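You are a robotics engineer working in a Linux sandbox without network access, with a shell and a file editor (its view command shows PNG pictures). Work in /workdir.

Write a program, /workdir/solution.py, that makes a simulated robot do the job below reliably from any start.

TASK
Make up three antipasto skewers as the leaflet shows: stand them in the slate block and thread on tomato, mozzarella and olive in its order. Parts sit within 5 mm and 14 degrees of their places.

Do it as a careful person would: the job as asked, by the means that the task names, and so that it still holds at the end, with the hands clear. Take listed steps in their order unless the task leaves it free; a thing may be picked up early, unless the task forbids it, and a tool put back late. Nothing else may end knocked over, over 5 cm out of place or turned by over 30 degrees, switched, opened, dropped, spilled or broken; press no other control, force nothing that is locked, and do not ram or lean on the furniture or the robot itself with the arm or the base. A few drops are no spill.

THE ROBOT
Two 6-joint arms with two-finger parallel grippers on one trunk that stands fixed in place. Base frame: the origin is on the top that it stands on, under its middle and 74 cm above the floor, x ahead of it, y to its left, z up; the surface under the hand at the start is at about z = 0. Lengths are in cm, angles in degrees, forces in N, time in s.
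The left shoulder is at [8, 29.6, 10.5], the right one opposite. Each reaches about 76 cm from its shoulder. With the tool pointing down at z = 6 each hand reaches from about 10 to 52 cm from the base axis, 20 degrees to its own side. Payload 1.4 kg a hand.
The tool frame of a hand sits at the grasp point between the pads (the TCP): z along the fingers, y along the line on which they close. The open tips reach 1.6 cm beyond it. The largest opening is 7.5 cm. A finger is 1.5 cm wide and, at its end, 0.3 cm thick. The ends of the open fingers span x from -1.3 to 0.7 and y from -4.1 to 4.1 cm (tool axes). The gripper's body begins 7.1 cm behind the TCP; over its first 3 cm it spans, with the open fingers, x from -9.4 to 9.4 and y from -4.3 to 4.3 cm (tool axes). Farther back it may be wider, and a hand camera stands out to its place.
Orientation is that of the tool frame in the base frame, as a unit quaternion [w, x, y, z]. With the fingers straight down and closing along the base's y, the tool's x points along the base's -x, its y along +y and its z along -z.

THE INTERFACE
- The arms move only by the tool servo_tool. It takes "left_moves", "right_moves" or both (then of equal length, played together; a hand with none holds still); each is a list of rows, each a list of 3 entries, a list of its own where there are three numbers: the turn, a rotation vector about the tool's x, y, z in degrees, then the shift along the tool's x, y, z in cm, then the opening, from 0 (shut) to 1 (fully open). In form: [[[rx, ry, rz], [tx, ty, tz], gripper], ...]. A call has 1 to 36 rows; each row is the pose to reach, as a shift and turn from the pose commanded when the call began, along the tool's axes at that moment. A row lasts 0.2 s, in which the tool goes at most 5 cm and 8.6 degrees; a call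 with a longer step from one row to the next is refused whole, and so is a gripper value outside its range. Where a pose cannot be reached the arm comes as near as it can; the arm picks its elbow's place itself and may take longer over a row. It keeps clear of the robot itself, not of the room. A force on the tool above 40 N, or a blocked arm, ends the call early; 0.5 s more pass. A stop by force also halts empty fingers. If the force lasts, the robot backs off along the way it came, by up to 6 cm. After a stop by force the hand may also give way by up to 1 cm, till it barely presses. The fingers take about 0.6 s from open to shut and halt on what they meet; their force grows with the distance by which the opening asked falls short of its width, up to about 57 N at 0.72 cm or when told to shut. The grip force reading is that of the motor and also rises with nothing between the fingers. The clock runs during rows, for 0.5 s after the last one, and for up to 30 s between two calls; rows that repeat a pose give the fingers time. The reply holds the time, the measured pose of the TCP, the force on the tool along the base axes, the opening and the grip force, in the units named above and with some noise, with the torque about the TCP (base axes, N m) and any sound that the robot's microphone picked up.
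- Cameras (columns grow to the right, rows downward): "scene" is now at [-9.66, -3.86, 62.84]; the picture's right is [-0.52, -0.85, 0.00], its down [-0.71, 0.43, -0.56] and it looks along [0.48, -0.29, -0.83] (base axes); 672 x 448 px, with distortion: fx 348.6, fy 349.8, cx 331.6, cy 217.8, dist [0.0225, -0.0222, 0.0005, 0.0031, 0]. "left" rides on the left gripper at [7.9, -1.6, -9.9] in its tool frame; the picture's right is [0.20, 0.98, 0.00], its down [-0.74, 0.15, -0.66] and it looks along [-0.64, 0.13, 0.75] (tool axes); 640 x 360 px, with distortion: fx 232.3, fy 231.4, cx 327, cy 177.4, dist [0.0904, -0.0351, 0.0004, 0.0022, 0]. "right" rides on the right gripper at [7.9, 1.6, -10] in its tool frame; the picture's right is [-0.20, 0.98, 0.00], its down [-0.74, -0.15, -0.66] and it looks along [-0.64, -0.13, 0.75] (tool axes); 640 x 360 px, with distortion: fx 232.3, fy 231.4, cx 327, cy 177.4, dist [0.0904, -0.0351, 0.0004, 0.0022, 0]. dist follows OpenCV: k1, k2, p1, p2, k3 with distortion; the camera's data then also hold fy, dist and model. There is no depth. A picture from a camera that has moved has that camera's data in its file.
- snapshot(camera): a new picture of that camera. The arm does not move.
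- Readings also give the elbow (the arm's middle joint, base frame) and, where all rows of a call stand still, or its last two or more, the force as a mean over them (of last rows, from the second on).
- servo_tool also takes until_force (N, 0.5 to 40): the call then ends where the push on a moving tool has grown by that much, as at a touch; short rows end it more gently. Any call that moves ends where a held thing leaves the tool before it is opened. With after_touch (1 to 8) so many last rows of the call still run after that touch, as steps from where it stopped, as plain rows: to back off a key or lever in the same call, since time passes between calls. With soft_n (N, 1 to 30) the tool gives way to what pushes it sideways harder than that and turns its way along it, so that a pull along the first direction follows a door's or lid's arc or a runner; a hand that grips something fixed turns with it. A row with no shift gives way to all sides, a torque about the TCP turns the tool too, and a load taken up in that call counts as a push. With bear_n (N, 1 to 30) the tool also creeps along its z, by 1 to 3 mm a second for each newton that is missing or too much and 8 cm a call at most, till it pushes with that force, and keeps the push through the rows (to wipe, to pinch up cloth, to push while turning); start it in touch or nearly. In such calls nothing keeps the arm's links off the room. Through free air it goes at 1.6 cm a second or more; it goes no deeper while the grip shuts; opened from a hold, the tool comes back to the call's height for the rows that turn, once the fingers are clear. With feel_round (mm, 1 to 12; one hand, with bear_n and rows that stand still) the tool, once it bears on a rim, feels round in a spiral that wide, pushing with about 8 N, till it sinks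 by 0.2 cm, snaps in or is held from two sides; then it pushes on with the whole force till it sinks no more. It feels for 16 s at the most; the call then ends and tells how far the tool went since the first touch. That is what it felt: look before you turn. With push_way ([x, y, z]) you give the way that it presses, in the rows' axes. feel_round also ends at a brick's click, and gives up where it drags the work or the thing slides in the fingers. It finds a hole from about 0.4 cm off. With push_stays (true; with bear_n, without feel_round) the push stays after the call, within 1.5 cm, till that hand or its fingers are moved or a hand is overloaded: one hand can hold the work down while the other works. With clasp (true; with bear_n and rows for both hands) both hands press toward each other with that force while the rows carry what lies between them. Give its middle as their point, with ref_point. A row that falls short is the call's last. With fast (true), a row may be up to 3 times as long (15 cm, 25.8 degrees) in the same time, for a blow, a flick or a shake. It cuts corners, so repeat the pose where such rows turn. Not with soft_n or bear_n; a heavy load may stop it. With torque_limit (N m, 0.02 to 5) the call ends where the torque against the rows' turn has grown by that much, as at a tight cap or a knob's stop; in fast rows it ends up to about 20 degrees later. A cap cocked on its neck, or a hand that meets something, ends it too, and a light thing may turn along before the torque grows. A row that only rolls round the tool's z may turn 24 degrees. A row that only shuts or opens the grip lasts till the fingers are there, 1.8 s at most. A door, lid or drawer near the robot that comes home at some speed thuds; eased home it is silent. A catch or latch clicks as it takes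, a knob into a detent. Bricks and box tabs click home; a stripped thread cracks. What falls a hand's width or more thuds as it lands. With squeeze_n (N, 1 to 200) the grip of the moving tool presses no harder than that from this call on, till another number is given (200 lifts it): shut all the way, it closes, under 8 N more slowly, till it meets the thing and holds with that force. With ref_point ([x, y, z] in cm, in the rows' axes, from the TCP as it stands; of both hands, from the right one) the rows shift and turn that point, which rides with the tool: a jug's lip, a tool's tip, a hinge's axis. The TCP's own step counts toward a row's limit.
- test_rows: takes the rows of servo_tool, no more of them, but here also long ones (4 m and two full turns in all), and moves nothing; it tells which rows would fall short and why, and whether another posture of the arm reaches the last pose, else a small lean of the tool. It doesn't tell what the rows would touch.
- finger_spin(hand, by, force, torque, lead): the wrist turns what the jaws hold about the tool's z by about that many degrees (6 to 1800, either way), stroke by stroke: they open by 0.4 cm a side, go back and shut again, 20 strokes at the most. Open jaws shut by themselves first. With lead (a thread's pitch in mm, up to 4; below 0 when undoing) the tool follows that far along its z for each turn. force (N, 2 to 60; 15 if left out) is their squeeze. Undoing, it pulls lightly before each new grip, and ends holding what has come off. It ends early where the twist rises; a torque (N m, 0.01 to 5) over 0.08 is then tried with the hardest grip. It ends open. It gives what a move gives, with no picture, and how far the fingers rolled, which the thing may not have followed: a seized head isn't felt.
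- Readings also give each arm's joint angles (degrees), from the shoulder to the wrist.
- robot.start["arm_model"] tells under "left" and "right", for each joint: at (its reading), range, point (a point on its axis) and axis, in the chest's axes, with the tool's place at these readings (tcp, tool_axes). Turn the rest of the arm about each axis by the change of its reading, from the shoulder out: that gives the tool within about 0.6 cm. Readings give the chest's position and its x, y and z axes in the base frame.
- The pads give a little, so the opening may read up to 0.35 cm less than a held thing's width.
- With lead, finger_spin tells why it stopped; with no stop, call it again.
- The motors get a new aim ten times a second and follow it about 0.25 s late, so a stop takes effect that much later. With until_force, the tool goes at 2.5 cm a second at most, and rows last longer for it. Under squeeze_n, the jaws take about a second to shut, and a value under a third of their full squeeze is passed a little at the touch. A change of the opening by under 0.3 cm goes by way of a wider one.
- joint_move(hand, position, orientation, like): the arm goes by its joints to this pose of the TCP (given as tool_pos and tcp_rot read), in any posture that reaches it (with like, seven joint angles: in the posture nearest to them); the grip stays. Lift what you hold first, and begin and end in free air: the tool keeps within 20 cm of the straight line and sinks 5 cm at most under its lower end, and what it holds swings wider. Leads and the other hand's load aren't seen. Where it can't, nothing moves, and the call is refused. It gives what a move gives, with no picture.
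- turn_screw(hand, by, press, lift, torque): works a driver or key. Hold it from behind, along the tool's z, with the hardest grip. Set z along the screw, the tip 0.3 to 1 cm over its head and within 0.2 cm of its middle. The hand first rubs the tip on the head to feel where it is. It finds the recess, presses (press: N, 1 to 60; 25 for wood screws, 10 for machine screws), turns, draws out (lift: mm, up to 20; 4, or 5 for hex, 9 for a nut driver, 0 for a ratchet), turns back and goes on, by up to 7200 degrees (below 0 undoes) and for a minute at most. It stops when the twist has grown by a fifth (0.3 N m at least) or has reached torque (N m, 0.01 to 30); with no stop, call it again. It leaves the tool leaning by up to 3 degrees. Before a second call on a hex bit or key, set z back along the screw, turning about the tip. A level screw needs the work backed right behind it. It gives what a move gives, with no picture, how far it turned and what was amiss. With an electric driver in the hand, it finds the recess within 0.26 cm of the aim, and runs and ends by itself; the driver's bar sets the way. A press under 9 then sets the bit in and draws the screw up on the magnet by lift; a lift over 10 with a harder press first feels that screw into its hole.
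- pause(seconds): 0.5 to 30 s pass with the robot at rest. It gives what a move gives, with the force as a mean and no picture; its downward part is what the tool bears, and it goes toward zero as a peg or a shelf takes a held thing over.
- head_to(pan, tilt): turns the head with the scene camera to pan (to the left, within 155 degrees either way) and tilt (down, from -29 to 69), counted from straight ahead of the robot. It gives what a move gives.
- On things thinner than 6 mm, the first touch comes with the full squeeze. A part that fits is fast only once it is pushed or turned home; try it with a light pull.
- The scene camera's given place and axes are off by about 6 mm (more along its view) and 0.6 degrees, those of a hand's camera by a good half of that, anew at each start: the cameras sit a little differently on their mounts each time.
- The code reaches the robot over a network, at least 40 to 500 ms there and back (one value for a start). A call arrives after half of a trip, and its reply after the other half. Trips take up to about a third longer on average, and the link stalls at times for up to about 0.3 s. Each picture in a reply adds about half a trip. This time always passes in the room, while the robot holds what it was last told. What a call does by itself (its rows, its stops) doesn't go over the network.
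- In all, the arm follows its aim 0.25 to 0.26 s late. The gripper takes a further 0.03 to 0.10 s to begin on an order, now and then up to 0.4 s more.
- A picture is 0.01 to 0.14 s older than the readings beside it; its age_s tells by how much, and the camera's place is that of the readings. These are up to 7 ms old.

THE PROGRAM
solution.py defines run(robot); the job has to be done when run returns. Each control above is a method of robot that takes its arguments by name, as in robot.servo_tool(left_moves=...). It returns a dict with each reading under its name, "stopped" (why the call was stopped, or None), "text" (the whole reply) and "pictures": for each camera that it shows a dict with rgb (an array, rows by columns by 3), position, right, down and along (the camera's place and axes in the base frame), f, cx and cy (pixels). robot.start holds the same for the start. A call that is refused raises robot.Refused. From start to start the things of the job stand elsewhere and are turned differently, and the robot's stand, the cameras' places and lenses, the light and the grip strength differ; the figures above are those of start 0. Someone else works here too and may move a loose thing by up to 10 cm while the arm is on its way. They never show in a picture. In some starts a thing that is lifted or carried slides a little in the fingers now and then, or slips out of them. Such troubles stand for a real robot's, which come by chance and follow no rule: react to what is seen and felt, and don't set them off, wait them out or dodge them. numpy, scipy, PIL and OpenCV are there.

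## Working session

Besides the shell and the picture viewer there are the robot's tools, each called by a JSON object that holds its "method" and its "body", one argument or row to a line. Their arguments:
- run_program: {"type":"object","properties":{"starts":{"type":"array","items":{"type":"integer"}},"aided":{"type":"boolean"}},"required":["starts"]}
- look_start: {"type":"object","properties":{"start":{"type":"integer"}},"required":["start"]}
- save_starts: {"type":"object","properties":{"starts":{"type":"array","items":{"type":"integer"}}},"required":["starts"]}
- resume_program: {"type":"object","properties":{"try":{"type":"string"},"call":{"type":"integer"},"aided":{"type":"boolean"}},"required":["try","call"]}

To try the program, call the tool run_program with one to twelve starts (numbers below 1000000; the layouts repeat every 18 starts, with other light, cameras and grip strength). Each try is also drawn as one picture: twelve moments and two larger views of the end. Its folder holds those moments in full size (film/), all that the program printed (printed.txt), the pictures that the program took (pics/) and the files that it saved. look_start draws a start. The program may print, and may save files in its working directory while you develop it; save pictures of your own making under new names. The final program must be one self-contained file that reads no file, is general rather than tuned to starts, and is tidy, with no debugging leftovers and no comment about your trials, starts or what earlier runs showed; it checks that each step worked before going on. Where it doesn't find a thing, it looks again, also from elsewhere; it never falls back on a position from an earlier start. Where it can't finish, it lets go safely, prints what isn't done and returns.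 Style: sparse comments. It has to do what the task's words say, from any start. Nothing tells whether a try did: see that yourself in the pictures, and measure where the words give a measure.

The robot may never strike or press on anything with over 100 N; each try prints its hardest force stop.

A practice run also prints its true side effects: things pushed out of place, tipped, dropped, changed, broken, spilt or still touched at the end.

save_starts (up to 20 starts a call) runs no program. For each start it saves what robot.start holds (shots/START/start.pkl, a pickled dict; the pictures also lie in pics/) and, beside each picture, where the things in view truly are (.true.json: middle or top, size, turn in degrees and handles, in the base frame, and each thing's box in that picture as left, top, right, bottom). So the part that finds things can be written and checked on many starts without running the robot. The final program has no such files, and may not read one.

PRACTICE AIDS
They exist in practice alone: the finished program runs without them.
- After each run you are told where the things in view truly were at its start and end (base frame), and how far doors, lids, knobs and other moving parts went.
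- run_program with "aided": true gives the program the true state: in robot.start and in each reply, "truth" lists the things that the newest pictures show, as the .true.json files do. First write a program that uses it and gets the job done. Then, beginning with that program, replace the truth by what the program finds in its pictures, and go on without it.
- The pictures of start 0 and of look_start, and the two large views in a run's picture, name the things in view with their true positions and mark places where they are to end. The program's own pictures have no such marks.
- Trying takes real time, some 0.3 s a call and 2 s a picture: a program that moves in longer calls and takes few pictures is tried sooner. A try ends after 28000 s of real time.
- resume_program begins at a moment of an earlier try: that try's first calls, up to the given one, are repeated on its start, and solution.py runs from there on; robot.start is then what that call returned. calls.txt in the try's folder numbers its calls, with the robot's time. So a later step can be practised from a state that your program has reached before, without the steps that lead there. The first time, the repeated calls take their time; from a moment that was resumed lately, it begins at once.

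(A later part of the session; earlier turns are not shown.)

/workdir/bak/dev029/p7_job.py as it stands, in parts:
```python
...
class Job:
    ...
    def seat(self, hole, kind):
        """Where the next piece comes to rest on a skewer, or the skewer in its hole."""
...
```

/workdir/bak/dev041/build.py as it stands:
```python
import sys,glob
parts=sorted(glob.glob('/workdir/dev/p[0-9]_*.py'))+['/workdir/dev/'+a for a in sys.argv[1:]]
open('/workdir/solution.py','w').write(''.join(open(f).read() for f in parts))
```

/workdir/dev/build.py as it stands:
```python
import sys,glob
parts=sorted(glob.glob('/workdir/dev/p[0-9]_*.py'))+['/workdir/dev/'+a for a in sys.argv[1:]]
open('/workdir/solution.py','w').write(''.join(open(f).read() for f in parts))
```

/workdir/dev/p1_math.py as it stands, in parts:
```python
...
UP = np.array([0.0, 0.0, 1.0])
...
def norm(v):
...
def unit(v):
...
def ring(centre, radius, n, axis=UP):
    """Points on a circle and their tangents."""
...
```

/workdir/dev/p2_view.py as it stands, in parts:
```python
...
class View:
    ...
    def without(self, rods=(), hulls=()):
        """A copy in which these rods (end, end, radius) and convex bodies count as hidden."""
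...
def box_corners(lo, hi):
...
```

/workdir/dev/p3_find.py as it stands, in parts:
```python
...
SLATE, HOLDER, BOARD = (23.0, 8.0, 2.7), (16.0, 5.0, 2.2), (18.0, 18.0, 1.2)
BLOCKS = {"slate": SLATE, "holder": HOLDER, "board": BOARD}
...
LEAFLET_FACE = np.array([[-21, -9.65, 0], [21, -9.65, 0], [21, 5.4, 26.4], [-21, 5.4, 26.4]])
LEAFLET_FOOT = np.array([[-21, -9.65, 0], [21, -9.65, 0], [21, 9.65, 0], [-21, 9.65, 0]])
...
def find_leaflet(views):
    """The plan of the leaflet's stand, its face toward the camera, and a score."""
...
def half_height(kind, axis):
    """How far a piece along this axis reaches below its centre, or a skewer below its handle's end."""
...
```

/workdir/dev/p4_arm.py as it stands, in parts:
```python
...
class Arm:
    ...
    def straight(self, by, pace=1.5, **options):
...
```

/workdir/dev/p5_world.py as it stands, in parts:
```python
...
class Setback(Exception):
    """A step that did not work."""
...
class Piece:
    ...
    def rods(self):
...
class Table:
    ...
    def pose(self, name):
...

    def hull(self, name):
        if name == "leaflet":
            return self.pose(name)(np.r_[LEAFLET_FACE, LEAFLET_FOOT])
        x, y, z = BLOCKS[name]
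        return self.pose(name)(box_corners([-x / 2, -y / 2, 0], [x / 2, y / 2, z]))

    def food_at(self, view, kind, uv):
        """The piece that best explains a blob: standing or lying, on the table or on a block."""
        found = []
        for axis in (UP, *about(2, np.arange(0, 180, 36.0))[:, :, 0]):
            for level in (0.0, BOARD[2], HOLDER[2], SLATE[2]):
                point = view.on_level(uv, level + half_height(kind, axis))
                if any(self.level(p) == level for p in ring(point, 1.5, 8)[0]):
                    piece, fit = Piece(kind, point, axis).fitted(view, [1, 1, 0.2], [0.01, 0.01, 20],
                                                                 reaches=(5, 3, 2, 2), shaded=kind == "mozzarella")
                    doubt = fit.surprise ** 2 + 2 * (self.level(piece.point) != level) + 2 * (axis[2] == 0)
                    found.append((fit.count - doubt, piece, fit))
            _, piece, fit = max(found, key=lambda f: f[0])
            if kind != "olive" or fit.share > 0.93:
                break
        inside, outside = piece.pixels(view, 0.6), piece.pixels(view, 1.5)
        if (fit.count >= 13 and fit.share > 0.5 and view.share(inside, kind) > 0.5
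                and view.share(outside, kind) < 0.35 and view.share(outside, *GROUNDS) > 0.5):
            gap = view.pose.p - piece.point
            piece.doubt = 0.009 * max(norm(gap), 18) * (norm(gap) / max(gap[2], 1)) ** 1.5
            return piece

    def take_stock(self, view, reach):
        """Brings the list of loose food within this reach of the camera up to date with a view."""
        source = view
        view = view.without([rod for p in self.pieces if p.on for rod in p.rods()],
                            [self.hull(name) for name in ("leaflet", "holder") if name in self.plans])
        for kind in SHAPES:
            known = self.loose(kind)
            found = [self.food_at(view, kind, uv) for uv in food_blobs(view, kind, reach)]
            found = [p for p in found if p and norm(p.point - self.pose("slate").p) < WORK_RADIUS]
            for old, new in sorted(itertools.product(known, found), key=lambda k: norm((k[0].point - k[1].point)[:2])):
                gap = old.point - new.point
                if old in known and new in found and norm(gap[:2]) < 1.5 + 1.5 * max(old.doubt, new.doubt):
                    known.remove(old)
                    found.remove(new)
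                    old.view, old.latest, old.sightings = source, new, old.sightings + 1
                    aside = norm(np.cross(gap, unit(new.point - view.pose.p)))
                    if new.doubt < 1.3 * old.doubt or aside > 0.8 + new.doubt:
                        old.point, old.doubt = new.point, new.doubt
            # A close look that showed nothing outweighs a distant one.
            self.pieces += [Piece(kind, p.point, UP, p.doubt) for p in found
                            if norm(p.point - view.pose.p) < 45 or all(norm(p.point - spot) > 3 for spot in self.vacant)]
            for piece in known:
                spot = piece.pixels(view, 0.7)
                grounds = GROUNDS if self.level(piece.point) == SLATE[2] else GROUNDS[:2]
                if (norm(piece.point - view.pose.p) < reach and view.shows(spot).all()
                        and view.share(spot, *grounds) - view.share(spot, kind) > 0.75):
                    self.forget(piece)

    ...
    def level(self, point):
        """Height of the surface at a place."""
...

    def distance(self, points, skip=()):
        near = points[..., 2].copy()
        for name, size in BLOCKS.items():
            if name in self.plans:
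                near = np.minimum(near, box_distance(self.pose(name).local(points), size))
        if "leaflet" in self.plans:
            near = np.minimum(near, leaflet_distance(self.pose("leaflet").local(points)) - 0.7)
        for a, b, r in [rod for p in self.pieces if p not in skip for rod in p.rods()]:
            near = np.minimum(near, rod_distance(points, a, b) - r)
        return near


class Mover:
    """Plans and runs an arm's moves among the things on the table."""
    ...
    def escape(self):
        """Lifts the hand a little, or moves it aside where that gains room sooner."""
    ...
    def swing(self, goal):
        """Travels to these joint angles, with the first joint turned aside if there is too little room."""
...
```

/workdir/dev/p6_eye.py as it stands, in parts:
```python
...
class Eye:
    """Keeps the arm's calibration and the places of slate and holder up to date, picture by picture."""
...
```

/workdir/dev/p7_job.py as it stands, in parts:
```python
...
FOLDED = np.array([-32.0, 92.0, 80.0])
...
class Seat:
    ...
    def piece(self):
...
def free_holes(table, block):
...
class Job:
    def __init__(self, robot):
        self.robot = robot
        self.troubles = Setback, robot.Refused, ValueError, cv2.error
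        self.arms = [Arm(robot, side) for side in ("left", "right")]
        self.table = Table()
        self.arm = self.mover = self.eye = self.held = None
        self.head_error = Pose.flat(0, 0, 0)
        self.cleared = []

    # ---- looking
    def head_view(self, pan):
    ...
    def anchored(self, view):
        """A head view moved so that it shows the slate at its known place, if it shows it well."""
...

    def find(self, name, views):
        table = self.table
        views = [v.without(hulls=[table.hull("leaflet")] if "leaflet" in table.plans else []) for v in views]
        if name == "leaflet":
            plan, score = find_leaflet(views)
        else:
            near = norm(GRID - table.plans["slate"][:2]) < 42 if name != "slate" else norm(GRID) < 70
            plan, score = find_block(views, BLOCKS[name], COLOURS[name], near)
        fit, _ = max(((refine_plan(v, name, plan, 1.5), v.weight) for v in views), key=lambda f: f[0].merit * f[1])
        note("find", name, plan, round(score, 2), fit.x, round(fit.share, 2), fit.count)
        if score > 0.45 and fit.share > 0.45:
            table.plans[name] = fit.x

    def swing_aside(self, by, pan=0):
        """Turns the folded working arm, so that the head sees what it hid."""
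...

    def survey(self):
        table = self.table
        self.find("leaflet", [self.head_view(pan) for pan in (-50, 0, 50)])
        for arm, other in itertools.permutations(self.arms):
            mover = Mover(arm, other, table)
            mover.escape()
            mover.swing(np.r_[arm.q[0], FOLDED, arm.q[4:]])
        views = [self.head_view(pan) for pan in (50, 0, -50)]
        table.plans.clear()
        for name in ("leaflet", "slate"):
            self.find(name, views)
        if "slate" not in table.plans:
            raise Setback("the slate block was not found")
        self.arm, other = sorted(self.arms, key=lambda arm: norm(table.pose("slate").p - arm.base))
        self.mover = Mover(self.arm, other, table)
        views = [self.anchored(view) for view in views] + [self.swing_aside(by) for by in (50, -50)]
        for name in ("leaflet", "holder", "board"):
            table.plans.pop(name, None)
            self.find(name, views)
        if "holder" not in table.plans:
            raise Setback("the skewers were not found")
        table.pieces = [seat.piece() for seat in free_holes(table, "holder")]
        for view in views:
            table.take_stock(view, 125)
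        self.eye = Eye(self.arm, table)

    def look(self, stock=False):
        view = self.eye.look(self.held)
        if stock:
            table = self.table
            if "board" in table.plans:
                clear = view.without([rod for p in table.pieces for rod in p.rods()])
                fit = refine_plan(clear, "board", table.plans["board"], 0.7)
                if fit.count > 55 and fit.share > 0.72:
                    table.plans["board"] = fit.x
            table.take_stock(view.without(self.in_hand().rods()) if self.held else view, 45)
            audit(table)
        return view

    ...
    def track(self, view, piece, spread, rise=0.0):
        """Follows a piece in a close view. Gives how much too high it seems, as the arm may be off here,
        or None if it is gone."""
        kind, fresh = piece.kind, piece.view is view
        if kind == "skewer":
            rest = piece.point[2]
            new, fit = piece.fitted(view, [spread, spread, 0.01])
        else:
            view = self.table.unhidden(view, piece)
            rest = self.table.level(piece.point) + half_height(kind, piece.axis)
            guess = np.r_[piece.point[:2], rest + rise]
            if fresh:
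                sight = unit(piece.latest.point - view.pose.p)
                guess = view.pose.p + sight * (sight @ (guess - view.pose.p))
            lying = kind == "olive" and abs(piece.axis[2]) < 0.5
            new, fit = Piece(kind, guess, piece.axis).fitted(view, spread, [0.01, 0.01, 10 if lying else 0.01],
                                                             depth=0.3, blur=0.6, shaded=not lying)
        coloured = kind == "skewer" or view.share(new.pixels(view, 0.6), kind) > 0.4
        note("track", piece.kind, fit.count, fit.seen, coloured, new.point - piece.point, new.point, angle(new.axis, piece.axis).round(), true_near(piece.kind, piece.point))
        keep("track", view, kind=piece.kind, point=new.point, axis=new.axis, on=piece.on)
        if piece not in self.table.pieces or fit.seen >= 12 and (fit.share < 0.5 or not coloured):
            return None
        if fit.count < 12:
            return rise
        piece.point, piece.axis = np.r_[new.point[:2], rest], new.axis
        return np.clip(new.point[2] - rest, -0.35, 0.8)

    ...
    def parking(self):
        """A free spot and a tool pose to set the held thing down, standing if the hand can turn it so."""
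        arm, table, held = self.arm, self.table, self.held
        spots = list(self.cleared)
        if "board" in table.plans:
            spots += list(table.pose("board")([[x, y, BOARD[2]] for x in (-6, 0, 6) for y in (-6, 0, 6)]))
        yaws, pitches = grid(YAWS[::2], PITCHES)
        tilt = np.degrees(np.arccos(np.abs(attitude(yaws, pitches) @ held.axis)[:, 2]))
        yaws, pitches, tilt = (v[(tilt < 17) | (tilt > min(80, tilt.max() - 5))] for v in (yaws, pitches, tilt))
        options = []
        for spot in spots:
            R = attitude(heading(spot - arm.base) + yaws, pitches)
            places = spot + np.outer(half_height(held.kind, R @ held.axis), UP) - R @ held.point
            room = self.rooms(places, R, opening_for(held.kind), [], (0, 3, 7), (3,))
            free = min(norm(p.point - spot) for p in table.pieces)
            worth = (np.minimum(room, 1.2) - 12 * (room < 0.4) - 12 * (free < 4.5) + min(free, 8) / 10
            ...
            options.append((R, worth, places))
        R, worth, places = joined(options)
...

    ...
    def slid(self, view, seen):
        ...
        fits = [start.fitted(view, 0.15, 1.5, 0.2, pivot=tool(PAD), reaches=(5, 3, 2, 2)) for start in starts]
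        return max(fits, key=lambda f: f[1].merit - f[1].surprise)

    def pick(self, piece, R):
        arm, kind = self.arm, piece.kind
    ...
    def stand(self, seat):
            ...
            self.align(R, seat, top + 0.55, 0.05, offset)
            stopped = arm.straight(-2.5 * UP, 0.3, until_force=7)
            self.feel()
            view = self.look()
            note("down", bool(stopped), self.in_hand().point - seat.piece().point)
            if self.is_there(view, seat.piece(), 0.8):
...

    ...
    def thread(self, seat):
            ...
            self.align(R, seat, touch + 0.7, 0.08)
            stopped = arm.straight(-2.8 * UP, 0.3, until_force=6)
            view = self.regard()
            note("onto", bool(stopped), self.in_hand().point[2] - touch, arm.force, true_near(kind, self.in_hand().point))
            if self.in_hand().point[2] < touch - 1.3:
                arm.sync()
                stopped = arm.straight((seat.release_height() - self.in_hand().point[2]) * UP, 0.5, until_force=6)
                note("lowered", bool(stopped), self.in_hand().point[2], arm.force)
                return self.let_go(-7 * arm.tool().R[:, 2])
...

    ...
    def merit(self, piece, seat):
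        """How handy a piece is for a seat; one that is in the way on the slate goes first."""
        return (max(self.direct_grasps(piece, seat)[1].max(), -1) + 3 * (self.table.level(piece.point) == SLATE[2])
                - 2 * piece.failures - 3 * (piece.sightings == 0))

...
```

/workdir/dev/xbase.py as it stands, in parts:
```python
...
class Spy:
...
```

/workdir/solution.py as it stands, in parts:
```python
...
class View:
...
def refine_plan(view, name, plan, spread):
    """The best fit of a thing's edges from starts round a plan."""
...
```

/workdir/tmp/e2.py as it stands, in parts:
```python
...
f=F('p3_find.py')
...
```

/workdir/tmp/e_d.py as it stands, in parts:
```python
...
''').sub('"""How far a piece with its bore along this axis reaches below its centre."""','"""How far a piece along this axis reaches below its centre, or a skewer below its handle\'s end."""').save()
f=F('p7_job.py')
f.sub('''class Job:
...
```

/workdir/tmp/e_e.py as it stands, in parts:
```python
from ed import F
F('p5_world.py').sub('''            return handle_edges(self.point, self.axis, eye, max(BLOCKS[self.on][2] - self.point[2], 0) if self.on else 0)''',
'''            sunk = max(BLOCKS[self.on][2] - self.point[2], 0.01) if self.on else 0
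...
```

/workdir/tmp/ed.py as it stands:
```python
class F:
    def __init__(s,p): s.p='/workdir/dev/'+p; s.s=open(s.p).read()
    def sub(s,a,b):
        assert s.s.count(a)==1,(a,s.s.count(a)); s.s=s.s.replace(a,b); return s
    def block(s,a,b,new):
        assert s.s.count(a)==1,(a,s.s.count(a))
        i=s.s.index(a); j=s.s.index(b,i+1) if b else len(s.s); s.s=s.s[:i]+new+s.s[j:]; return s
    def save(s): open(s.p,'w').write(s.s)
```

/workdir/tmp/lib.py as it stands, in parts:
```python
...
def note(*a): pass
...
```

```bash
cd /workdir && cat tmp/c1.py; cat tmp/v6.py; cat tmp/lib.py | head -60
```

```text
from lib import *
# crops of kept views: run:n,... W,H,scale,cols
ims=[];W,H,sc,cols=map(int,sys.argv[2].split(','))
for a in sys.argv[1].split(','):
    run,n=a.split(':'); run=run.replace('/','_start')
    for k in kept(run):
        if k['n']==int(n):
            v=keptview(run,k); p=Piece(k['kind'],k['point'],k['axis'],on=k.get('on')); uv=v.project(p.edges(v.pose.p)[0])
            o=np.clip(uv.mean(0)-[W/2,H/2],0,v.size-[W,H]).astype(int)
            im=cv2.resize(bgr(v,False)[o[1]:o[1]+H,o[0]:o[0]+W],None,fx=sc,fy=sc,interpolation=cv2.INTER_CUBIC)
            draw(im,uv[v.shows(uv)],(0,255,0),sc,o); draw(im,uv[~v.shows(uv)],(255,0,0),sc,o)
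            cv2.putText(im,'%s:%s'%(run[9:],n),(4,16),0,.5,(0,255,255),1); ims.append(im)
tile(ims,cols,'tmp/a.png')
from lib import *
# run:n,run:n ... [scale] [cols]  whole shots
ims=[]
for a in sys.argv[1].split(','):
    run,n=a.split(':'); run=run.replace('/','_start'); n=int(n)
    T=pickle.load(open(f'/workdir/runs/{run}/truths.pkl','rb')); calls=[n for n,_ in T]
    i=int(np.argmin(np.abs(np.array(calls)-n))); name=shotnames(run)[i]
    K=[k for k in kept(run) if k['shot']==i+1]
    v=keptview(run,K[0]) if K else View(loadpic(run,name)); im=cv2.resize(bgr(v),(640,360)) if not K else bgr(v)
    for k in K: draw(im,v.project(Piece(k['kind'],k['point'],k['axis'],on=k.get('on')).edges(v.pose.p)[0]))
    cv2.putText(im,'%s:%d'%(run[9:],calls[i]),(4,20),0,.7,(0,255,255),2); ims.append(im)
tile(ims,int(sys.argv[3]) if len(sys.argv)>3 else 2,'tmp/a.png',float(sys.argv[2]) if len(sys.argv)>2 else 1)
import sys,os,json,pickle,glob,time; sys.path.insert(0,'/workdir/dev')
for f in sorted(glob.glob('/workdir/dev/p[0-9]_*.py')): exec(compile(open(f).read(),f,'exec'))
np.set_printoptions(precision=2, suppress=True, linewidth=170)
class Fake:
    def __init__(s,n): s.start=pickle.load(open(f'/workdir/shots/{n}/start.pkl','rb'))
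def things(s):
    T={}
    for c in ('scene','left','right'):
        for t in json.load(open(f'/workdir/shots/{s}/pics/000_{c}.true.json'))['things']: T[(t['name'],tuple(t['centre']))]=t
    return list(T.values())
def bgr(v,dim=True):
    im=v.rgb[:,:,::-1].astype(np.uint8).copy()
    if dim: im[v.hidden>0]=im[v.hidden>0]//2+np.array([60,0,0],np.uint8)
    return im
def tile(ims,cols,fn,sc=1):
    H=max(i.shape[0] for i in ims);W=max(i.shape[1] for i in ims)
    M=np.zeros((-(-len(ims)//cols)*H,cols*W,3),np.uint8)
    for k,i in enumerate(ims): M[k//cols*H:k//cols*H+i.shape[0],k%cols*W:k%cols*W+i.shape[1]]=i
    cv2.imwrite(fn,cv2.resize(M,None,fx=sc,fy=sc,interpolation=cv2.INTER_AREA if sc<1 else cv2.INTER_CUBIC))
def note(*a): pass
def loadpic(run,name):
    j=json.load(open(f'/workdir/runs/{run}/pics/{name}.json')); j['rgb']=cv2.imread(f'/workdir/runs/{run}/pics/{name}.png')[:,:,::-1]
    return j
def picnames(run,side): return sorted(os.path.basename(f)[:-4] for f in glob.glob(f'/workdir/runs/{run}/pics/*_{side}.png'))
class Replay:
    def __init__(s,run):
        s.run=run; n=int(run.split('start')[1]); s.num=n
        s.start=pickle.load(open(f'/workdir/shots/{n}/start.pkl','rb'))
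    def snapshot(s,camera): return {'pictures':{camera:loadpic(s.run,s.name)}}
def truetable(s):
    T={t['name']:t for t in things(s)}; table=Table()
    for n,k in(('slate','slate block'),('board','beech board'),('leaflet','leaflet')):
        if k in T: table.plans[n]=np.array([*T[k]['centre'][:2],T[k]['yaw']])
    sk=[t for t in things(s) if 'skewer' in t['name']]
    sg=1 if not sk else np.sign(table.pose('slate').local(sk[0]['centre'])[0])
    table.plans['holder']=np.r_[table.pose('slate')([23*sg,0,0])[:2],table.plans['slate'][2]]
    return table
def draw(im,uv,col=(0,255,0),sc=1,off=(0,0)):
    for u in uv:
        if np.all(np.abs(u)<5000): cv2.circle(im,tuple(((u-off+.5)*sc*16-8).round().astype(int)),10,col,-1,cv2.LINE_AA,4)
import functools
@functools.cache
def kept(run): return pickle.load(open(f'/workdir/runs/{run}/keep.pkl','rb'))
@functools.cache
def shotnames(run): return [n for n in sorted(picnames(run,'right')+picnames(run,'left')+picnames(run,'scene'),key=lambda n:int(n.split('_')[0])) if n[:4]!='000_']
def keptview(run,k):
    v=View(loadpic(run,shotnames(run)[k['shot']-1])); v.pose=Pose(*k['pose'])
    if 'hidden' in k: v.hidden=np.unpackbits(k['hidden']).reshape(v.hidden.shape)*np.uint8(255)
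    return v
```

```bash
cd /workdir && export PYTHONPATH=$PYTHONPATH:tmp; python3 tmp/c1.py 042/186:283,042/186:288,042/186:292,042/186:294,042/186:301,042/186:306 120,100,3,3
```

```text
(no output)
```

View /workdir/tmp/a.png

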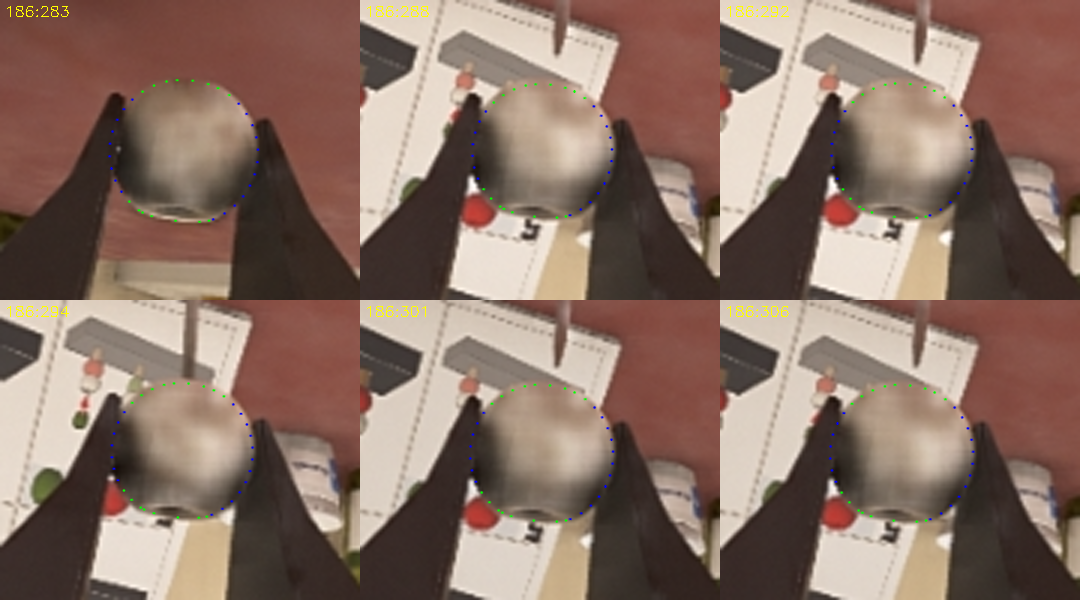

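```bash
cd /workdir && export PYTHONPATH=$PYTHONPATH:tmp; python3 tmp/c1.py 042/182:137,042/182:140,042/182:142,042/194:250,042/194:252,042/194:292 120,100,3,3;  awk '$1>=355 && $1<=425' runs/042_start182/out.txt | grep -v " sight \|audit" | cut -c1-230;  awk '$1>=365 && $1<=425' runs/042_start185/out.txt | grep -v " sight \|audit" | cut -c1-230
```

```text
359   regard tomato 0.81 29 moved [-0.03  0.   -0.03] depth -0.02 at [ 0.03 -0.06  1.08] 2.9
359 align [-0.    0.03  0.01] ('TRUE off', array([-0.1, -0. ,  2. ]), 'err', array([ 0.1 ,  0.03, -0.  ]), 0)
361   regard tomato 0.86 31 moved [ 0. -0.  0.] depth -0.0 at [ 0.03 -0.07  1.08] 2.9
361 onto False -2.4498025100699508 [ 1.5 -0.2  1. ] (array([ 36.3, -27.2,  13.3]), 1)
362 lowered False 11.21644684724766 [2.  1.  1.5]
365 there tomato 25 1.0 True [0.06 0.   0.01] (array([ 36.3, -27.2,  11.1]), 0)
365 PLACED tomato [0.0, 0, 10.98]
368 examine olive True [ 35.79 -10.79   1.16] [-0.54 -0.24  0.81] 0.02 [0.27 0.96 0.  ] (array([ 35.9, -10.7,   1.1]), 90)
369   grasp olive [ 35.79 -10.79   1.16] lean 86.0 pitch -5.0 yaw -38.0 1.06
371       searched slate 116 94 [-0.01  0.01  0.  ]
371 track olive 36 36 True [ 0.06 -0.02 -0.17] [ 35.87 -10.76   0.89] 1.0 (array([ 35.9, -10.7,   1.1]), 90)
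373       searched slate 117 98 [ 0. -0. -0.]
373 track olive 33 36 True [ 0.07 -0.02 -0.17] [ 35.88 -10.76   0.88] 2.0 (array([ 35.9, -10.7,   1.1]), 90)
377       searched slate 116 98 [-0.  0.  0.]
377   regard olive 0.81 29 moved [ 0.18 -0.16 -0.23] depth -0.27 at [-0.   -0.05  0.59] 2.86
378 parking 2.0 [29.28 -8.62  2.94] [-0.54  0.84 -0.01] [-0.17  0.99 -0.01]
381   regard olive 0.72 26 moved [ 0.    0.01 -0.01] depth -0.03 at [ 0.   -0.04  0.58] 2.86
388 examine olive True [29.43 -8.85  2.28] [-0.58 -0.81  0.12] 0.17 [-0.55  0.84 -0.  ] (array([29.6, -8.7,  2.3]), 86)
389   grasp olive [29.43 -8.85  2.28] lean 60.0 pitch -30.0 yaw 81.0 2.12
391 track olive 36 36 True [ 0.   -0.    0.01] [29.5  -8.8   2.35] 0.0 (array([29.6, -8.7,  2.3]), 86)
393 track olive 36 36 True [-0.   -0.01  0.07] [29.57 -8.92  2.41] 2.0 (array([29.6, -8.7,  2.3]), 86)
397   regard olive 0.86 31 moved [-0.14 -0.04 -0.17] depth -0.06 at [-0.16 -0.03  0.57] 2.08
398 parking 3.93 [16.92 -4.76  2.89] [0.11 0.16 0.98] [-0.87  0.03 -0.49]
401   regard olive 0.78 28 moved [-0.01  0.01  0.01] depth 0.02 at [-0.17 -0.03  0.58] 2.08
409 examine olive True [17.35 -4.14  2.55] [-0.02 -0.05  1.  ] 1.18 [0. 0. 1.] (array([17.4, -4. ,  2.6]), 180)
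410   grasp olive [17.35 -4.14  2.55] lean 20.0 pitch 20.0 yaw 0.0 2.14
412 track olive 21 21 True [ 0.09  0.18 -0.08] [17.41 -4.07  2.56] 0.0 (array([17.4, -4. ,  2.6]), 180)
414 track olive 21 21 True [ 0.12  0.23 -0.12] [17.41 -4.11  2.55] 0.0 (array([17.4, -4. ,  2.6]), 180)
419   regard olive 0.92 33 moved [ 0.07 -0.03  0.  ] depth -0.03 at [ 0.   -0.04  0.88] 2.22
424   regard olive 0.86 31 moved [-0.02 -0.01 -0.03] depth -0.03 at [-0.01 -0.06  0.85] 2.22
424 align [-0.07  0.01  0.1 ] ('TRUE off', array([-0.2 ,  0.03,  2.1 ]), 'err', array([ 0.13, -0.01,  0.04]), 179)
366 track tomato 17 23 True [ 0.1   0.06 -0.18] [72.34 40.77  1.11] 0.0 (array([72.5, 40.7,  1.3]), 0)
366 examine tomato False [72.34 40.77  1.29] [-0.17  0.02  0.99] 0.13 [-0. -0.  1.] (array([72.5, 40.7,  1.3]), 0)
369 examine tomato True [72.34 40.77  1.29] [-0.75  0.11  0.66] 0.04 [-0. -0.  1.] (array([72.5, 40.7,  1.3]), 0)
372 examine tomato True [72.15 40.62  1.18] [0.14 0.1  0.99] 0.29 [-0. -0.  1.] (array([72.5, 40.7,  1.3]), 0)
373   grasp tomato [72.15 40.62  1.18] lean 47.0 pitch 47.0 yaw -5.0 2.39
375 track tomato 18 23 True [ 0.12  0.28 -0.1 ] [72.27 40.9   1.08] 0.0 (array([72.5, 40.7,  1.3]), 0)
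377 track tomato 19 23 True [ 0.08  0.02 -0.39] [72.35 40.92  0.9 ] 0.0 (array([72.5, 40.7,  1.3]), 0)
377 SETBACK something is in the way of the tomato 
383     anchor 30 31 [ 0.08 -0.   -0.37]
386     anchor 103 114 [0.05 0.05 0.03]
392 examine tomato True [71.89 41.01  1.24] [-0.   0.1  1. ] 0.31 [-0. -0.  1.] (array([72.5, 40.7,  1.3]), 0)
395 examine tomato True [71.89 41.01  1.24] [ 0.44 -0.86 -0.25] 0.2 [-0. -0.  1.] (array([72.5, 40.7,  1.3]), 0)
398 examine tomato True [71.89 41.01  1.24] [-0.76  0.09  0.64] 0.03 [-0. -0.  1.] (array([72.5, 40.7,  1.3]), 0)
401 examine tomato True [71.89 41.01  1.24] [ 0.24 -0.94 -0.22] 0.12 [0. 0. 1.] (array([72.5, 40.7,  1.3]), 0)
404 examine tomato True [71.89 41.01  1.24] [-0.73  0.08  0.68] 0.02 [-0. -0.  1.] (array([72.5, 40.7,  1.3]), 0)
407 examine tomato True [72.2  40.72  1.16] [0.17 0.09 0.98] 0.18 [-0. -0.  1.] (array([72.5, 40.7,  1.3]), 0)
408   grasp tomato [72.2  40.72  1.16] lean 47.0 pitch 47.0 yaw 9.0 1.86
410 track tomato 18 23 True [ 0.12  0.03 -0.05] [72.32 40.75  1.11] 0.0 (array([72.5, 40.7,  1.3]), 0)
412 track tomato 20 23 True [ 0.    0.17 -0.34] [72.32 40.92  0.95] 0.0 (array([72.5, 40.7,  1.3]), 0)
418   regard tomato 0.97 35 moved [ 0.08 -0.01 -0.19] depth -0.2 at [-0.08  0.    0.53] 3.01
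419 parking 4.47 [41.46 48.    2.82] [-0.01 -0.07  1.  ] [-0.74 -0.06 -0.67]
422   regard tomato 0.83 30 moved [-0.01  0.   -0.  ] depth 0.01 at [-0.08  0.    0.53] 3.01
```

View /workdir/tmp/a.png

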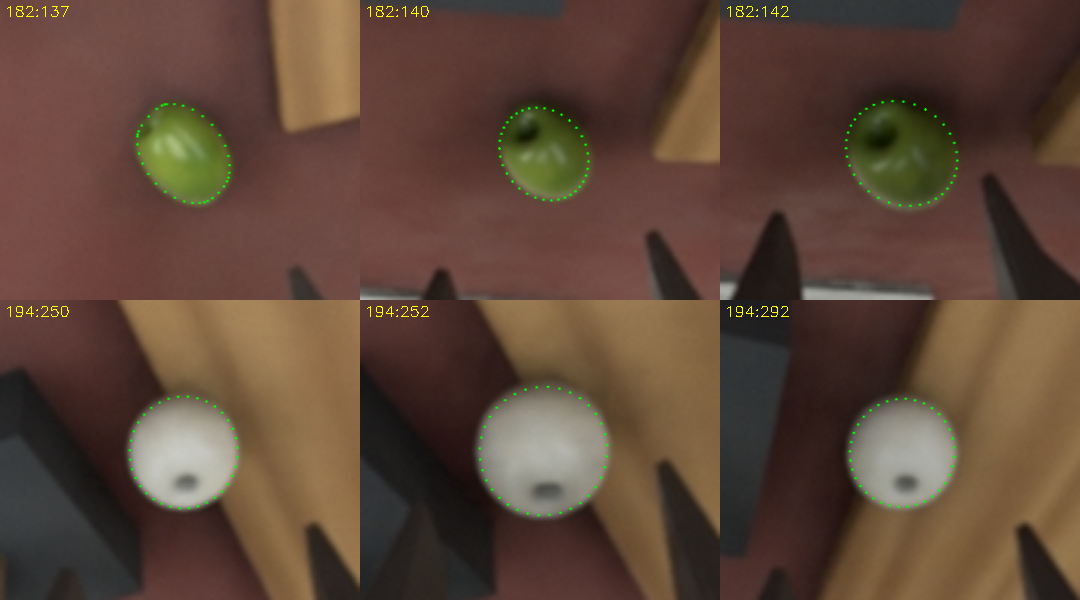

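```bash
cd /workdir && cat > tmp/e50.py <<'EOF'
from ed import F
F('p5_world.py').sub('''    def distance(self, points, skip=()):
        near = points[..., 2].copy()''','''    def levels(self, point, radius):
        return {self.level(p) for p in ring(point, radius, 8)[0]}

    def ground(self, piece):
        """The level that a piece rests on; at a block's edge, the one that suits its own height."""
        foot = piece.point[2] - half_height(piece.kind, piece.axis)
        return min(self.levels(piece.point, 0.8), key=lambda z: abs(z - foot))

    def distance(self, points, skip=()):
        near = points[..., 2].copy()''').sub('if any(self.level(p) == level for p in ring(point, 1.5, 8)[0]):','if level in self.levels(point, 1.5):'
).sub('GROUNDS if self.level(piece.point) == SLATE[2]','GROUNDS if self.ground(piece) == SLATE[2]').save()
F('p7_job.py').sub('rest = self.table.level(piece.point) + half_height(kind, piece.axis)','rest = self.table.ground(piece) + half_height(kind, piece.axis)'
).sub('3 * (self.table.level(piece.point) == SLATE[2])','3 * (self.table.ground(piece) == SLATE[2])'
).sub('spots = list(self.cleared)','spots = [spot for spot in self.cleared if len(table.levels(spot, 1.8)) == 1]'
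).sub('''        return max(fits, key=lambda f: f[1].merit - f[1].surprise)

    def pick''','''        # A shift along the line of sight hardly shows on round food, so it needs more proof.
        for new, fit in fits if seen.kind != "skewer" else ():
            fit.merit -= 5 * ((new.point - seen.point) @ unit(seen.point - view.pose.p)) ** 2
        return max(fits, key=lambda f: f[1].merit - f[1].surprise)

    def pick''').save()
EOF
export PYTHONPATH=$PYTHONPATH:tmp; python3 tmp/e50.py; grep -n "level(" dev/p*.py | cut -c1-170
```

```text
dev/p2_view.py:97:    def on_level(self, uv, z):
dev/p3_find.py:202:        point = view.pose.local(view.on_level(uv, 1.5))
dev/p5_world.py:144:                point = view.on_level(uv, level + half_height(kind, axis))
dev/p5_world.py:148:                    doubt = fit.surprise ** 2 + 2 * (self.level(piece.point) != level) + 2 * (axis[2] == 0)
dev/p5_world.py:192:    def level(self, point):
dev/p5_world.py:200:        return {self.level(p) for p in ring(point, radius, 8)[0]}
dev/p7_job.py:448:            self.cleared.append(np.r_[piece.point[:2], self.table.level(piece.point)])
```

```bash
cd /workdir && cat > tmp/e51.py <<'EOF'
from ed import F
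F('p7_job.py').block('''    def survey(self):''','''    def look(self, stock=False):''','''    def find_slate(self):
        """Folds both arms clear of the leaflet and looks round for the slate. Gives the views."""
        table = self.table
        movers = [Mover(arm, other, table) for arm, other in itertools.permutations(self.arms)]
        self.find("leaflet", [self.head_view(pan) for pan in (-50, 0, 50)])
        for outward, pans in ((0, (50, 0, -50)), (35, (-75, -25, 25, 75)), (35, (50, 0, -50))):
            for mover in movers:
                arm = mover.arm
                if not outward:
                    mover.escape()
                mover.swing(np.r_[arm.q[0] + outward * np.sign(arm.base[1]), FOLDED, arm.q[4:]])
            views = [self.head_view(pan) for pan in pans]
            for name in ("leaflet", "slate"):
                self.find(name, views)
            if "slate" in table.plans:
                return views
        raise Setback("the slate block was not found")

    def survey(self):
        table = self.table
        views = self.find_slate()
        self.arm, other = sorted(self.arms, key=lambda arm: norm(table.pose("slate").p - arm.base))
        self.mover = Mover(self.arm, other, table)
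        views = [self.anchored(view) for view in views] + [self.swing_aside(by) for by in (50, -50)]
        for name in ("leaflet", "holder", "board"):
            self.find(name, views)
        for by in (75, -75, 30, -30):
            if "holder" not in table.plans:
                self.find("holder", [self.swing_aside(by, pan) for pan in (-25, 25)])
        if "holder" not in table.plans:
            raise Setback("the skewers were not found")
        table.pieces = [seat.piece() for seat in free_holes(table, "holder")]
        for view in views:
            table.take_stock(view, 125)
        self.eye = Eye(self.arm, table)

''').sub('''        views = [v.without(hulls=[table.hull("leaflet")] if "leaflet" in table.plans else []) for v in views]
        if name == "leaflet":
            plan, score = find_leaflet(views)
        else:
''','''        if name == "leaflet":
            plan, score = find_leaflet(views)
        else:
            views = [v.without(hulls=table.hulls("leaflet")) for v in views]
''').sub('''            stopped = arm.straight(-2.5 * UP, 0.3, until_force=7)''','''            arm.straight(-2.5 * UP, 0.3, until_force=7)''').sub('note("down", bool(stopped), ','note("down", not arm.synced, '
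).sub('''            stopped = arm.straight(-2.8 * UP, 0.3, until_force=6)''','''            arm.straight(-2.8 * UP, 0.3, until_force=6)''').sub('note("onto", bool(stopped), ','note("onto", not arm.synced, '
).sub('''                stopped = arm.straight((seat.release''','''                arm.straight((seat.release''').sub('note("lowered", bool(stopped), ','note("lowered", not arm.synced, ').save()
F('p5_world.py').block('''    def hull(self, name):''','''    def food_at(''','''    def hulls(self, *names):
        """The corners of those of these things that are known."""
        corners = {name: box_corners([-x / 2, -y / 2, 0], [x / 2, y / 2, z]) for name, (x, y, z) in BLOCKS.items()}
        corners["leaflet"] = np.r_[LEAFLET_FACE, LEAFLET_FOOT]
        return [self.pose(name)(corners[name]) for name in names if name in self.plans]

''').sub('''        view = view.without([rod for p in self.pieces if p.on for rod in p.rods()],
                            [self.hull(name) for name in ("leaflet", "holder") if name in self.plans])''','''        view = view.without([rod for p in self.pieces if p.on for rod in p.rods()], self.hulls("leaflet", "holder"))''').save()
EOF
export PYTHONPATH=$PYTHONPATH:tmp; python3 tmp/e51.py; grep -n "hull(" dev/p*.py; cat dev/xdrop.py; grep -h " find leaflet" runs/042_*/out.txt | cut -c1-110
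```

```text
DROP_KINDS = ("tomato", "olive", "mozzarella", "skewer")
class DropSpy(Spy):
    job = None; done = set(); rng = np.random.default_rng(int(sum(map(abs, [1])) ))
    def __getattr__(s, name):
        call = Spy.__getattr__(s, name)
        def wrapped(**k):
            job = s.job
            if name == "servo_tool" and job and job.held and job.held.kind in DROP_KINDS and job.held.looks > 0 and "until_force" not in k:
                tag = sum(p.on == "slate" for p in job.table.pieces)
                key = job.arm.side + "_moves"; rows = k[key]
                if tag not in s.done and len(rows) > 2 and s.rng.random() < (0.45 if job.held.kind != "skewer" else 0.3):
                    s.done.add(tag)
                    cut = int(s.rng.integers(0, len(rows))) if job.held.kind != "skewer" else int(s.rng.choice([0, len(rows) - 1]))
                    res = call(**{key: rows[:cut] + [[r[0], r[1], 0.7] for r in rows[cut:cut + 1]]})
                    call(**{key: [[[0, 0, 0], [0, 0, 0], 0.7]] * 3})
                    res = dict(call(**{key: [[[0, 0, 0], [0, 0, 0], 0]] * 5}))
                    note("DROP", job.held.kind, cut, len(rows), "from", res[job.arm.side + "_tool_pos"], [(t["centre"], t["tilt"]) for t in true_things(job.held.kind) if "tub" not in t["name"] and "jar" not in t["name"]])
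                    res["stopped"] = "test drop"
                    return res
            return call(**k)
        return wrapped
def run(robot):
    global SPY
    SPY = DropSpy(robot)
    SPY.rng = np.random.default_rng(int(abs(robot.start["left_tool_pos"][0] * 100)))
    t0 = time.process_time()
    try:
        SPY.job = Job(SPY)
        SPY.job.run()
    except Exception:
        note(traceback.format_exc())
    note("cpu", time.process_time() - t0, "pictures", SPY.shots)
    pickle.dump(KEEP, open("keep.pkl", "wb")); pickle.dump(TRUTHS, open("truths.pkl", "wb"))
6 find leaflet [ 59.5  -15.5  -49.75] 0.8 [ 58.76 -15.66 -48.48] 0.85 88
16 find leaflet [ 59.5 -15.5 -49.5] 0.86 [ 59.5  -15.61 -49.09] 0.75 90
22 find leaflet [ 59.5 -15.5 -49.5] 0.85 [ 59.36 -15.39 -49.01] 0.76 91
6 find leaflet [ 67.   -7.  -57.5] 0.81 [ 65.83  -6.84 -56.13] 0.99 116
16 find leaflet [ 67.   -6.5 -57. ] 0.83 [ 65.83  -6.84 -56.12] 0.99 116
22 find leaflet [ 67.   -7.  -57.5] 0.83 [ 65.93  -7.11 -56.08] 0.99 116
6 find leaflet [ 54.5   -1.5  -39.75] 0.79 [ 53.26  -1.75 -39.41] 0.96 82
16 find leaflet [ 54.   -1.5 -40.5] 0.82 [ 53.04  -1.47 -39.75] 1.0 71
22 find leaflet [ 54.   -1.5 -40.5] 0.81 [ 53.6   -1.92 -39.15] 0.92 110
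6 find leaflet [ 61.5  -21.5  -77.25] 0.67 [ 60.42 -21.97 -77.97] 0.77 50
16 find leaflet [ 61.5 -22.  -81.5] 0.77 [ 60.86 -22.05 -78.84] 0.76 91
22 find leaflet [ 61.5  -22.   -81.75] 0.75 [ 60.86 -22.05 -78.84] 0.76 91
6 find leaflet [  56.    -1.  -135.5] 0.76 [  55.26   -1.38 -135.29] 0.89 78
16 find leaflet [  56.     -1.   -135.75] 0.75 [  55.26   -1.38 -135.3 ] 0.89 78
22 find leaflet [  56.    -1.5 -134. ] 0.76 [  55.25   -1.39 -135.31] 0.89 78
6 find leaflet [  62.5     6.5  -128.75] 0.72 [  61.05    5.71 -130.74] 0.99 90
16 find leaflet [  62.     6.  -130.5] 0.7 [  60.81    6.3  -129.8 ] 0.81 97
22 find leaflet [  62.5    6.  -128. ] 0.73 [  60.71    5.3  -129.71] 0.92 110
6 find leaflet [ -1.5 -51.5 136.5] 0.57 [ -0.62 -50.05 137.15] 0.82 66
16 find leaflet [ -2.  -56.  148.5] 0.45 [ -1.19 -56.32 147.36] 0.23 18
22 find leaflet [ -3.5  -58.5  142.25] 0.48 [ -4.55 -57.26 137.93] 0.46 43
6 find leaflet [ 57.     2.   -37.75] 0.8 [ 56.06   1.71 -36.34] 0.89 107
16 find leaflet [ 57.     2.   -37.25] 0.8 [ 56.06   1.7  -36.35] 0.89 107
22 find leaflet [ 56.5    2.   -37.25] 0.79 [ 55.2    1.94 -36.34] 0.99 119
6 find leaflet [ 57.    -1.5  -35.25] 0.76 [ 56.24  -1.51 -34.38] 0.85 100
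16 find leaflet [ 56.5   -1.5  -34.75] 0.78 [ 56.21  -1.51 -34.37] 0.88 106
22 find leaflet [ 56.5  -1.5 -35.5] 0.79 [ 56.1   -1.9  -34.35] 0.88 106
6 find leaflet [  52.5    -2.   -146.25] 0.74 [  51.63   -1.62 -146.41] 0.89 81
16 find leaflet [  52.5    -2.   -145.25] 0.75 [  51.64   -1.62 -146.41] 0.89 83
22 find leaflet [  52.5    -1.5  -145.75] 0.77 [  51.63   -1.62 -146.44] 0.89 83
```

```bash
cd /workdir && cat > tmp/e52.py <<'EOF'
from ed import F
F('p7_job.py').sub('''        fit, _ = max(((refine_plan(v, name, plan, 1.5), v.weight) for v in views), key=lambda f: f[0].merit * f[1])
''','''        fits = [refine_plan(view, name, plan, 1.5) for view in views]
        proof, fit = max(((f.merit * v.weight, f) for f, v in zip(fits, views)), key=lambda k: k[0])
''').sub('''        if score > 0.45 and fit.share > 0.45:
            table.plans[name] = fit.x
''','''        if score > 0.45 and fit.share > 0.45 and proof > self.proof.get(name, 0):
            table.plans[name], self.proof[name] = fit.x, proof
''').sub('''        self.cleared = []
''','''        self.proof, self.cleared = {}, []
''').sub('''    def find(self, name, views):
''','''    def find(self, name, views):
        """Looks for a block or the leaflet in head views; the best match so far counts."""
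''').save()
EOF
export PYTHONPATH=$PYTHONPATH:tmp; python3 tmp/e52.py
cat > dev/xfault.py <<'EOF'
class Faulty(Job):
    mode = 0; calls = {}
    def find(self, name, views):
        self.calls[name] = self.calls.get(name, 0) + 1
        if self.mode == 0 and (name == "slate" and self.calls[name] < 3 or name == "holder" and self.calls[name] < 2):
            return note("FAULT find", name)
        return Job.find(self, name, views)
    def align(self, R, seat, *a):
        Job.align(self, R, seat, *a)
        n = sum(p.on == "slate" for p in self.table.pieces)
        if self.mode == 0 and seat.block == "slate" and n == 1 or self.mode == 1 and seat.kind != "skewer":
            raise Setback("FAULT align")
def run(robot):
    global SPY
    SPY = Spy(robot)
    t0 = time.process_time()
    try:
        job = Faulty(SPY); job.mode = int(robot.start["head_pan_tilt"][0] > 0) if "head_pan_tilt" in robot.start else int(View(robot.start["pictures"]["scene"]).pose.R[1, 2] > 0)
        job.run()
    except Exception:
        note(traceback.format_exc())
    note("cpu", time.process_time() - t0, "pictures", SPY.shots)
    pickle.dump(KEEP, open("keep.pkl", "wb")); pickle.dump(TRUTHS, open("truths.pkl", "wb"))
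EOF
python3 dev/build.py xbase.py xfault.py && python3 -m py_compile solution.py
```

```text
(no output)
```

{"method": "run_program", "body": {
  "starts": [187,186],
  "aided": true
}}

```text
start 187: the program ran to its end; ended at 40 s after 34 calls; force stops 0; side effects: none; picture: runs/043_start187/film.png
truly, at the start (base frame, cm): buffet skewer middle [14.8, -17.0, 7.3], turned 135.0 degrees; cherry tomato middle [39.5, -26.5, 1.3], turned 52.0 degrees; mozzarella ball middle [20.6, -47.4, 1.3], turned 157.0 degrees; pitted olive middle [31.0, -16.1, 1.4], turned -123.0 degrees; buffet skewer middle [11.0, -13.1, 7.3], turned 135.0 degrees; pitted olive middle [31.7, -21.2, 1.4], turned 120.0 degrees; mozzarella ball middle [51.4, -44.6, 2.5], turned -118.0 degrees; cherry tomato middle [52.3, -57.9, 1.3], turned 155.0 degrees; buffet skewer middle [7.1, -9.2, 7.3], turned 135.0 degrees; cherry tomato middle [42.9, -32.8, 1.3], turned -176.0 degrees; mozzarella ball middle [32.0, -58.6, 1.3], turned 69.0 degrees; pitted olive middle [31.9, -51.9, 1.4], turned 30.0 degrees; leaflet middle [-0.2, -51.1, 13.3], turned 138.0 degrees; mozzarella tub middle [25.7, -87.5, 3.8], turned 126.0 degrees; beech board middle [42.4, -48.1, 0.6], turned 135.0 degrees; slate block middle [27.2, -29.3, 1.4], turned 135.0 degrees
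truly, at the end (base frame, cm): buffet skewer middle [14.8, -17.0, 7.3], turned 135.0 degrees; cherry tomato middle [39.5, -26.5, 1.3], turned 52.0 degrees; mozzarella ball middle [20.6, -47.4, 1.3], turned 157.0 degrees; pitted olive middle [31.0, -16.1, 1.4], turned -123.0 degrees; buffet skewer middle [11.0, -13.1, 7.3], turned 135.0 degrees; pitted olive middle [31.7, -21.2, 1.4], turned 120.0 degrees; buffet skewer middle [7.1, -9.2, 7.3], turned 135.0 degrees; mozzarella ball middle [32.0, -58.6, 1.3], turned 69.0 degrees; pitted olive middle [31.9, -51.9, 1.4], turned 30.0 degrees; leaflet middle [-0.2, -51.1, 13.3], turned 138.0 degrees
Not done: the slate block was not found
  still missing: skewer at hole 1
  still missing: skewer at hole 2
  still missing: skewer at hole 3
  still missing: tomato at hole 1
  still missing: olive at hole 2
  still missing: tomato at hole 3
  still missing: mozzarella at hole 1
  still missing: mozzarella at hole 2
  still missing: mozzarella at hole 3
  still missing: olive at hole 1
  still missing: tomato at hole 2
  still missing: olive at hole 3

start 186: the program ran to its end; ended at 860 s after 535 calls; force stops 0; side effects: none; picture: runs/043_start186/film.png
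truly, at the start (base frame, cm): buffet skewer middle [24.0, 14.8, 7.3], turned -135.0 degrees; cherry tomato middle [52.1, 41.6, 2.5], turned -104.0 degrees; mozzarella ball middle [65.7, 38.3, 1.3], turned -56.0 degrees; pitted olive middle [45.6, 18.7, 1.4], turned -101.0 degrees; buffet skewer middle [20.2, 11.0, 7.3], turned -135.0 degrees; pitted olive middle [33.3, 9.1, 1.4], turned -138.0 degrees; mozzarella ball middle [40.3, 15.6, 1.3], turned 73.0 degrees; cherry tomato middle [52.2, 29.4, 1.3], turned 115.0 degrees; buffet skewer middle [16.3, 7.1, 7.3], turned -135.0 degrees; cherry tomato middle [36.2, 46.1, 1.3], turned 53.0 degrees; mozzarella ball middle [41.6, 21.7, 1.3], turned 60.0 degrees; pitted olive middle [40.1, 42.9, 1.4], turned 82.0 degrees; balsamic bottle middle [25.4, -42.4, 11.8], turned -132.0 degrees; leaflet middle [60.6, 5.9, 13.3], turned -130.0 degrees; beech board middle [54.4, 47.2, 0.6], turned -126.0 degrees; slate block middle [36.4, 27.2, 1.4], turned -135.0 degrees
truly, at the end (base frame, cm): buffet skewer middle [41.7, 32.6, 7.7], turned -90.0 degrees; cherry tomato middle [50.9, 42.5, 2.5], turned -101.0 degrees; mozzarella ball middle [65.7, 38.3, 1.3], turned -56.0 degrees; pitted olive middle [45.6, 18.7, 1.4], turned -101.0 degrees; buffet skewer middle [31.1, 21.9, 7.7], turned -99.0 degrees; pitted olive middle [33.3, 9.1, 1.4], turned -138.0 degrees; mozzarella ball middle [40.3, 15.6, 1.3], turned 73.0 degrees; cherry tomato middle [52.2, 29.4, 1.3], turned 115.0 degrees; buffet skewer middle [36.4, 27.3, 7.7], turned -73.0 degrees; cherry tomato middle [36.2, 46.1, 1.3], turned 53.0 degrees; mozzarella ball middle [41.6, 21.7, 1.3], turned 60.0 degrees; pitted olive middle [40.1, 42.9, 1.4], turned 82.0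 degrees; balsamic bottle middle [25.4, -42.4, 11.8], turned -132.0 degrees; slate block middle [36.4, 27.2, 1.4], turned -135.0 degrees
Not done: FAULT align
  still missing: tomato at hole 1
  still missing: olive at hole 2
  still missing: tomato at hole 3
  still missing: mozzarella at hole 1
  still missing: mozzarella at hole 2
  still missing: mozzarella at hole 3
  still missing: olive at hole 1
  still missing: tomato at hole 2
  still missing: olive at hole 3
```

```bash
cd /workdir && cat > tmp/e53.py <<'EOF'
from ed import F
F('p7_job.py').sub('''        for outward, pans in ((0, (50, 0, -50)), (35, (-75, -25, 25, 75)), (35, (50, 0, -50))):''','''        views = []
        for outward, pans in ((0, (50, 0, -50)), (40, (-75, -25, 25, 75)), (-70, (50, 0, -50))):''').sub('''            views = [self.head_view(pan) for pan in pans]
''','''            views += [self.head_view(pan) for pan in pans]
''').save()
EOF
export PYTHONPATH=$PYTHONPATH:tmp; python3 tmp/e53.py; python3 dev/build.py xbase.py xfault.py && python3 -m py_compile solution.py; grep " find \|FAULT" runs/043_start187/out.txt | cut -c1-120
```

```text
6 find leaflet [ -1.  -51.5 137. ] 0.57 [ -0.6  -50.07 137.15] 0.84 66
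16 find leaflet [ -1.5  -56.   147.75] 0.46 [ -1.08 -56.69 147.85] 0.25 20
16 FAULT find slate
26 find leaflet [  0.  -51.5 138.5] 0.58 [  0.42 -50.91 136.68] 0.76 65
26 FAULT find slate
34 find leaflet [ -1.  -51.5 139. ] 0.47 [ -0.58 -50.1  137.1 ] 0.74 67
34 find slate [ 27.  -26.5 152. ] 0.38 [ 27.01 -28.4  137.15] 0.93 55
```

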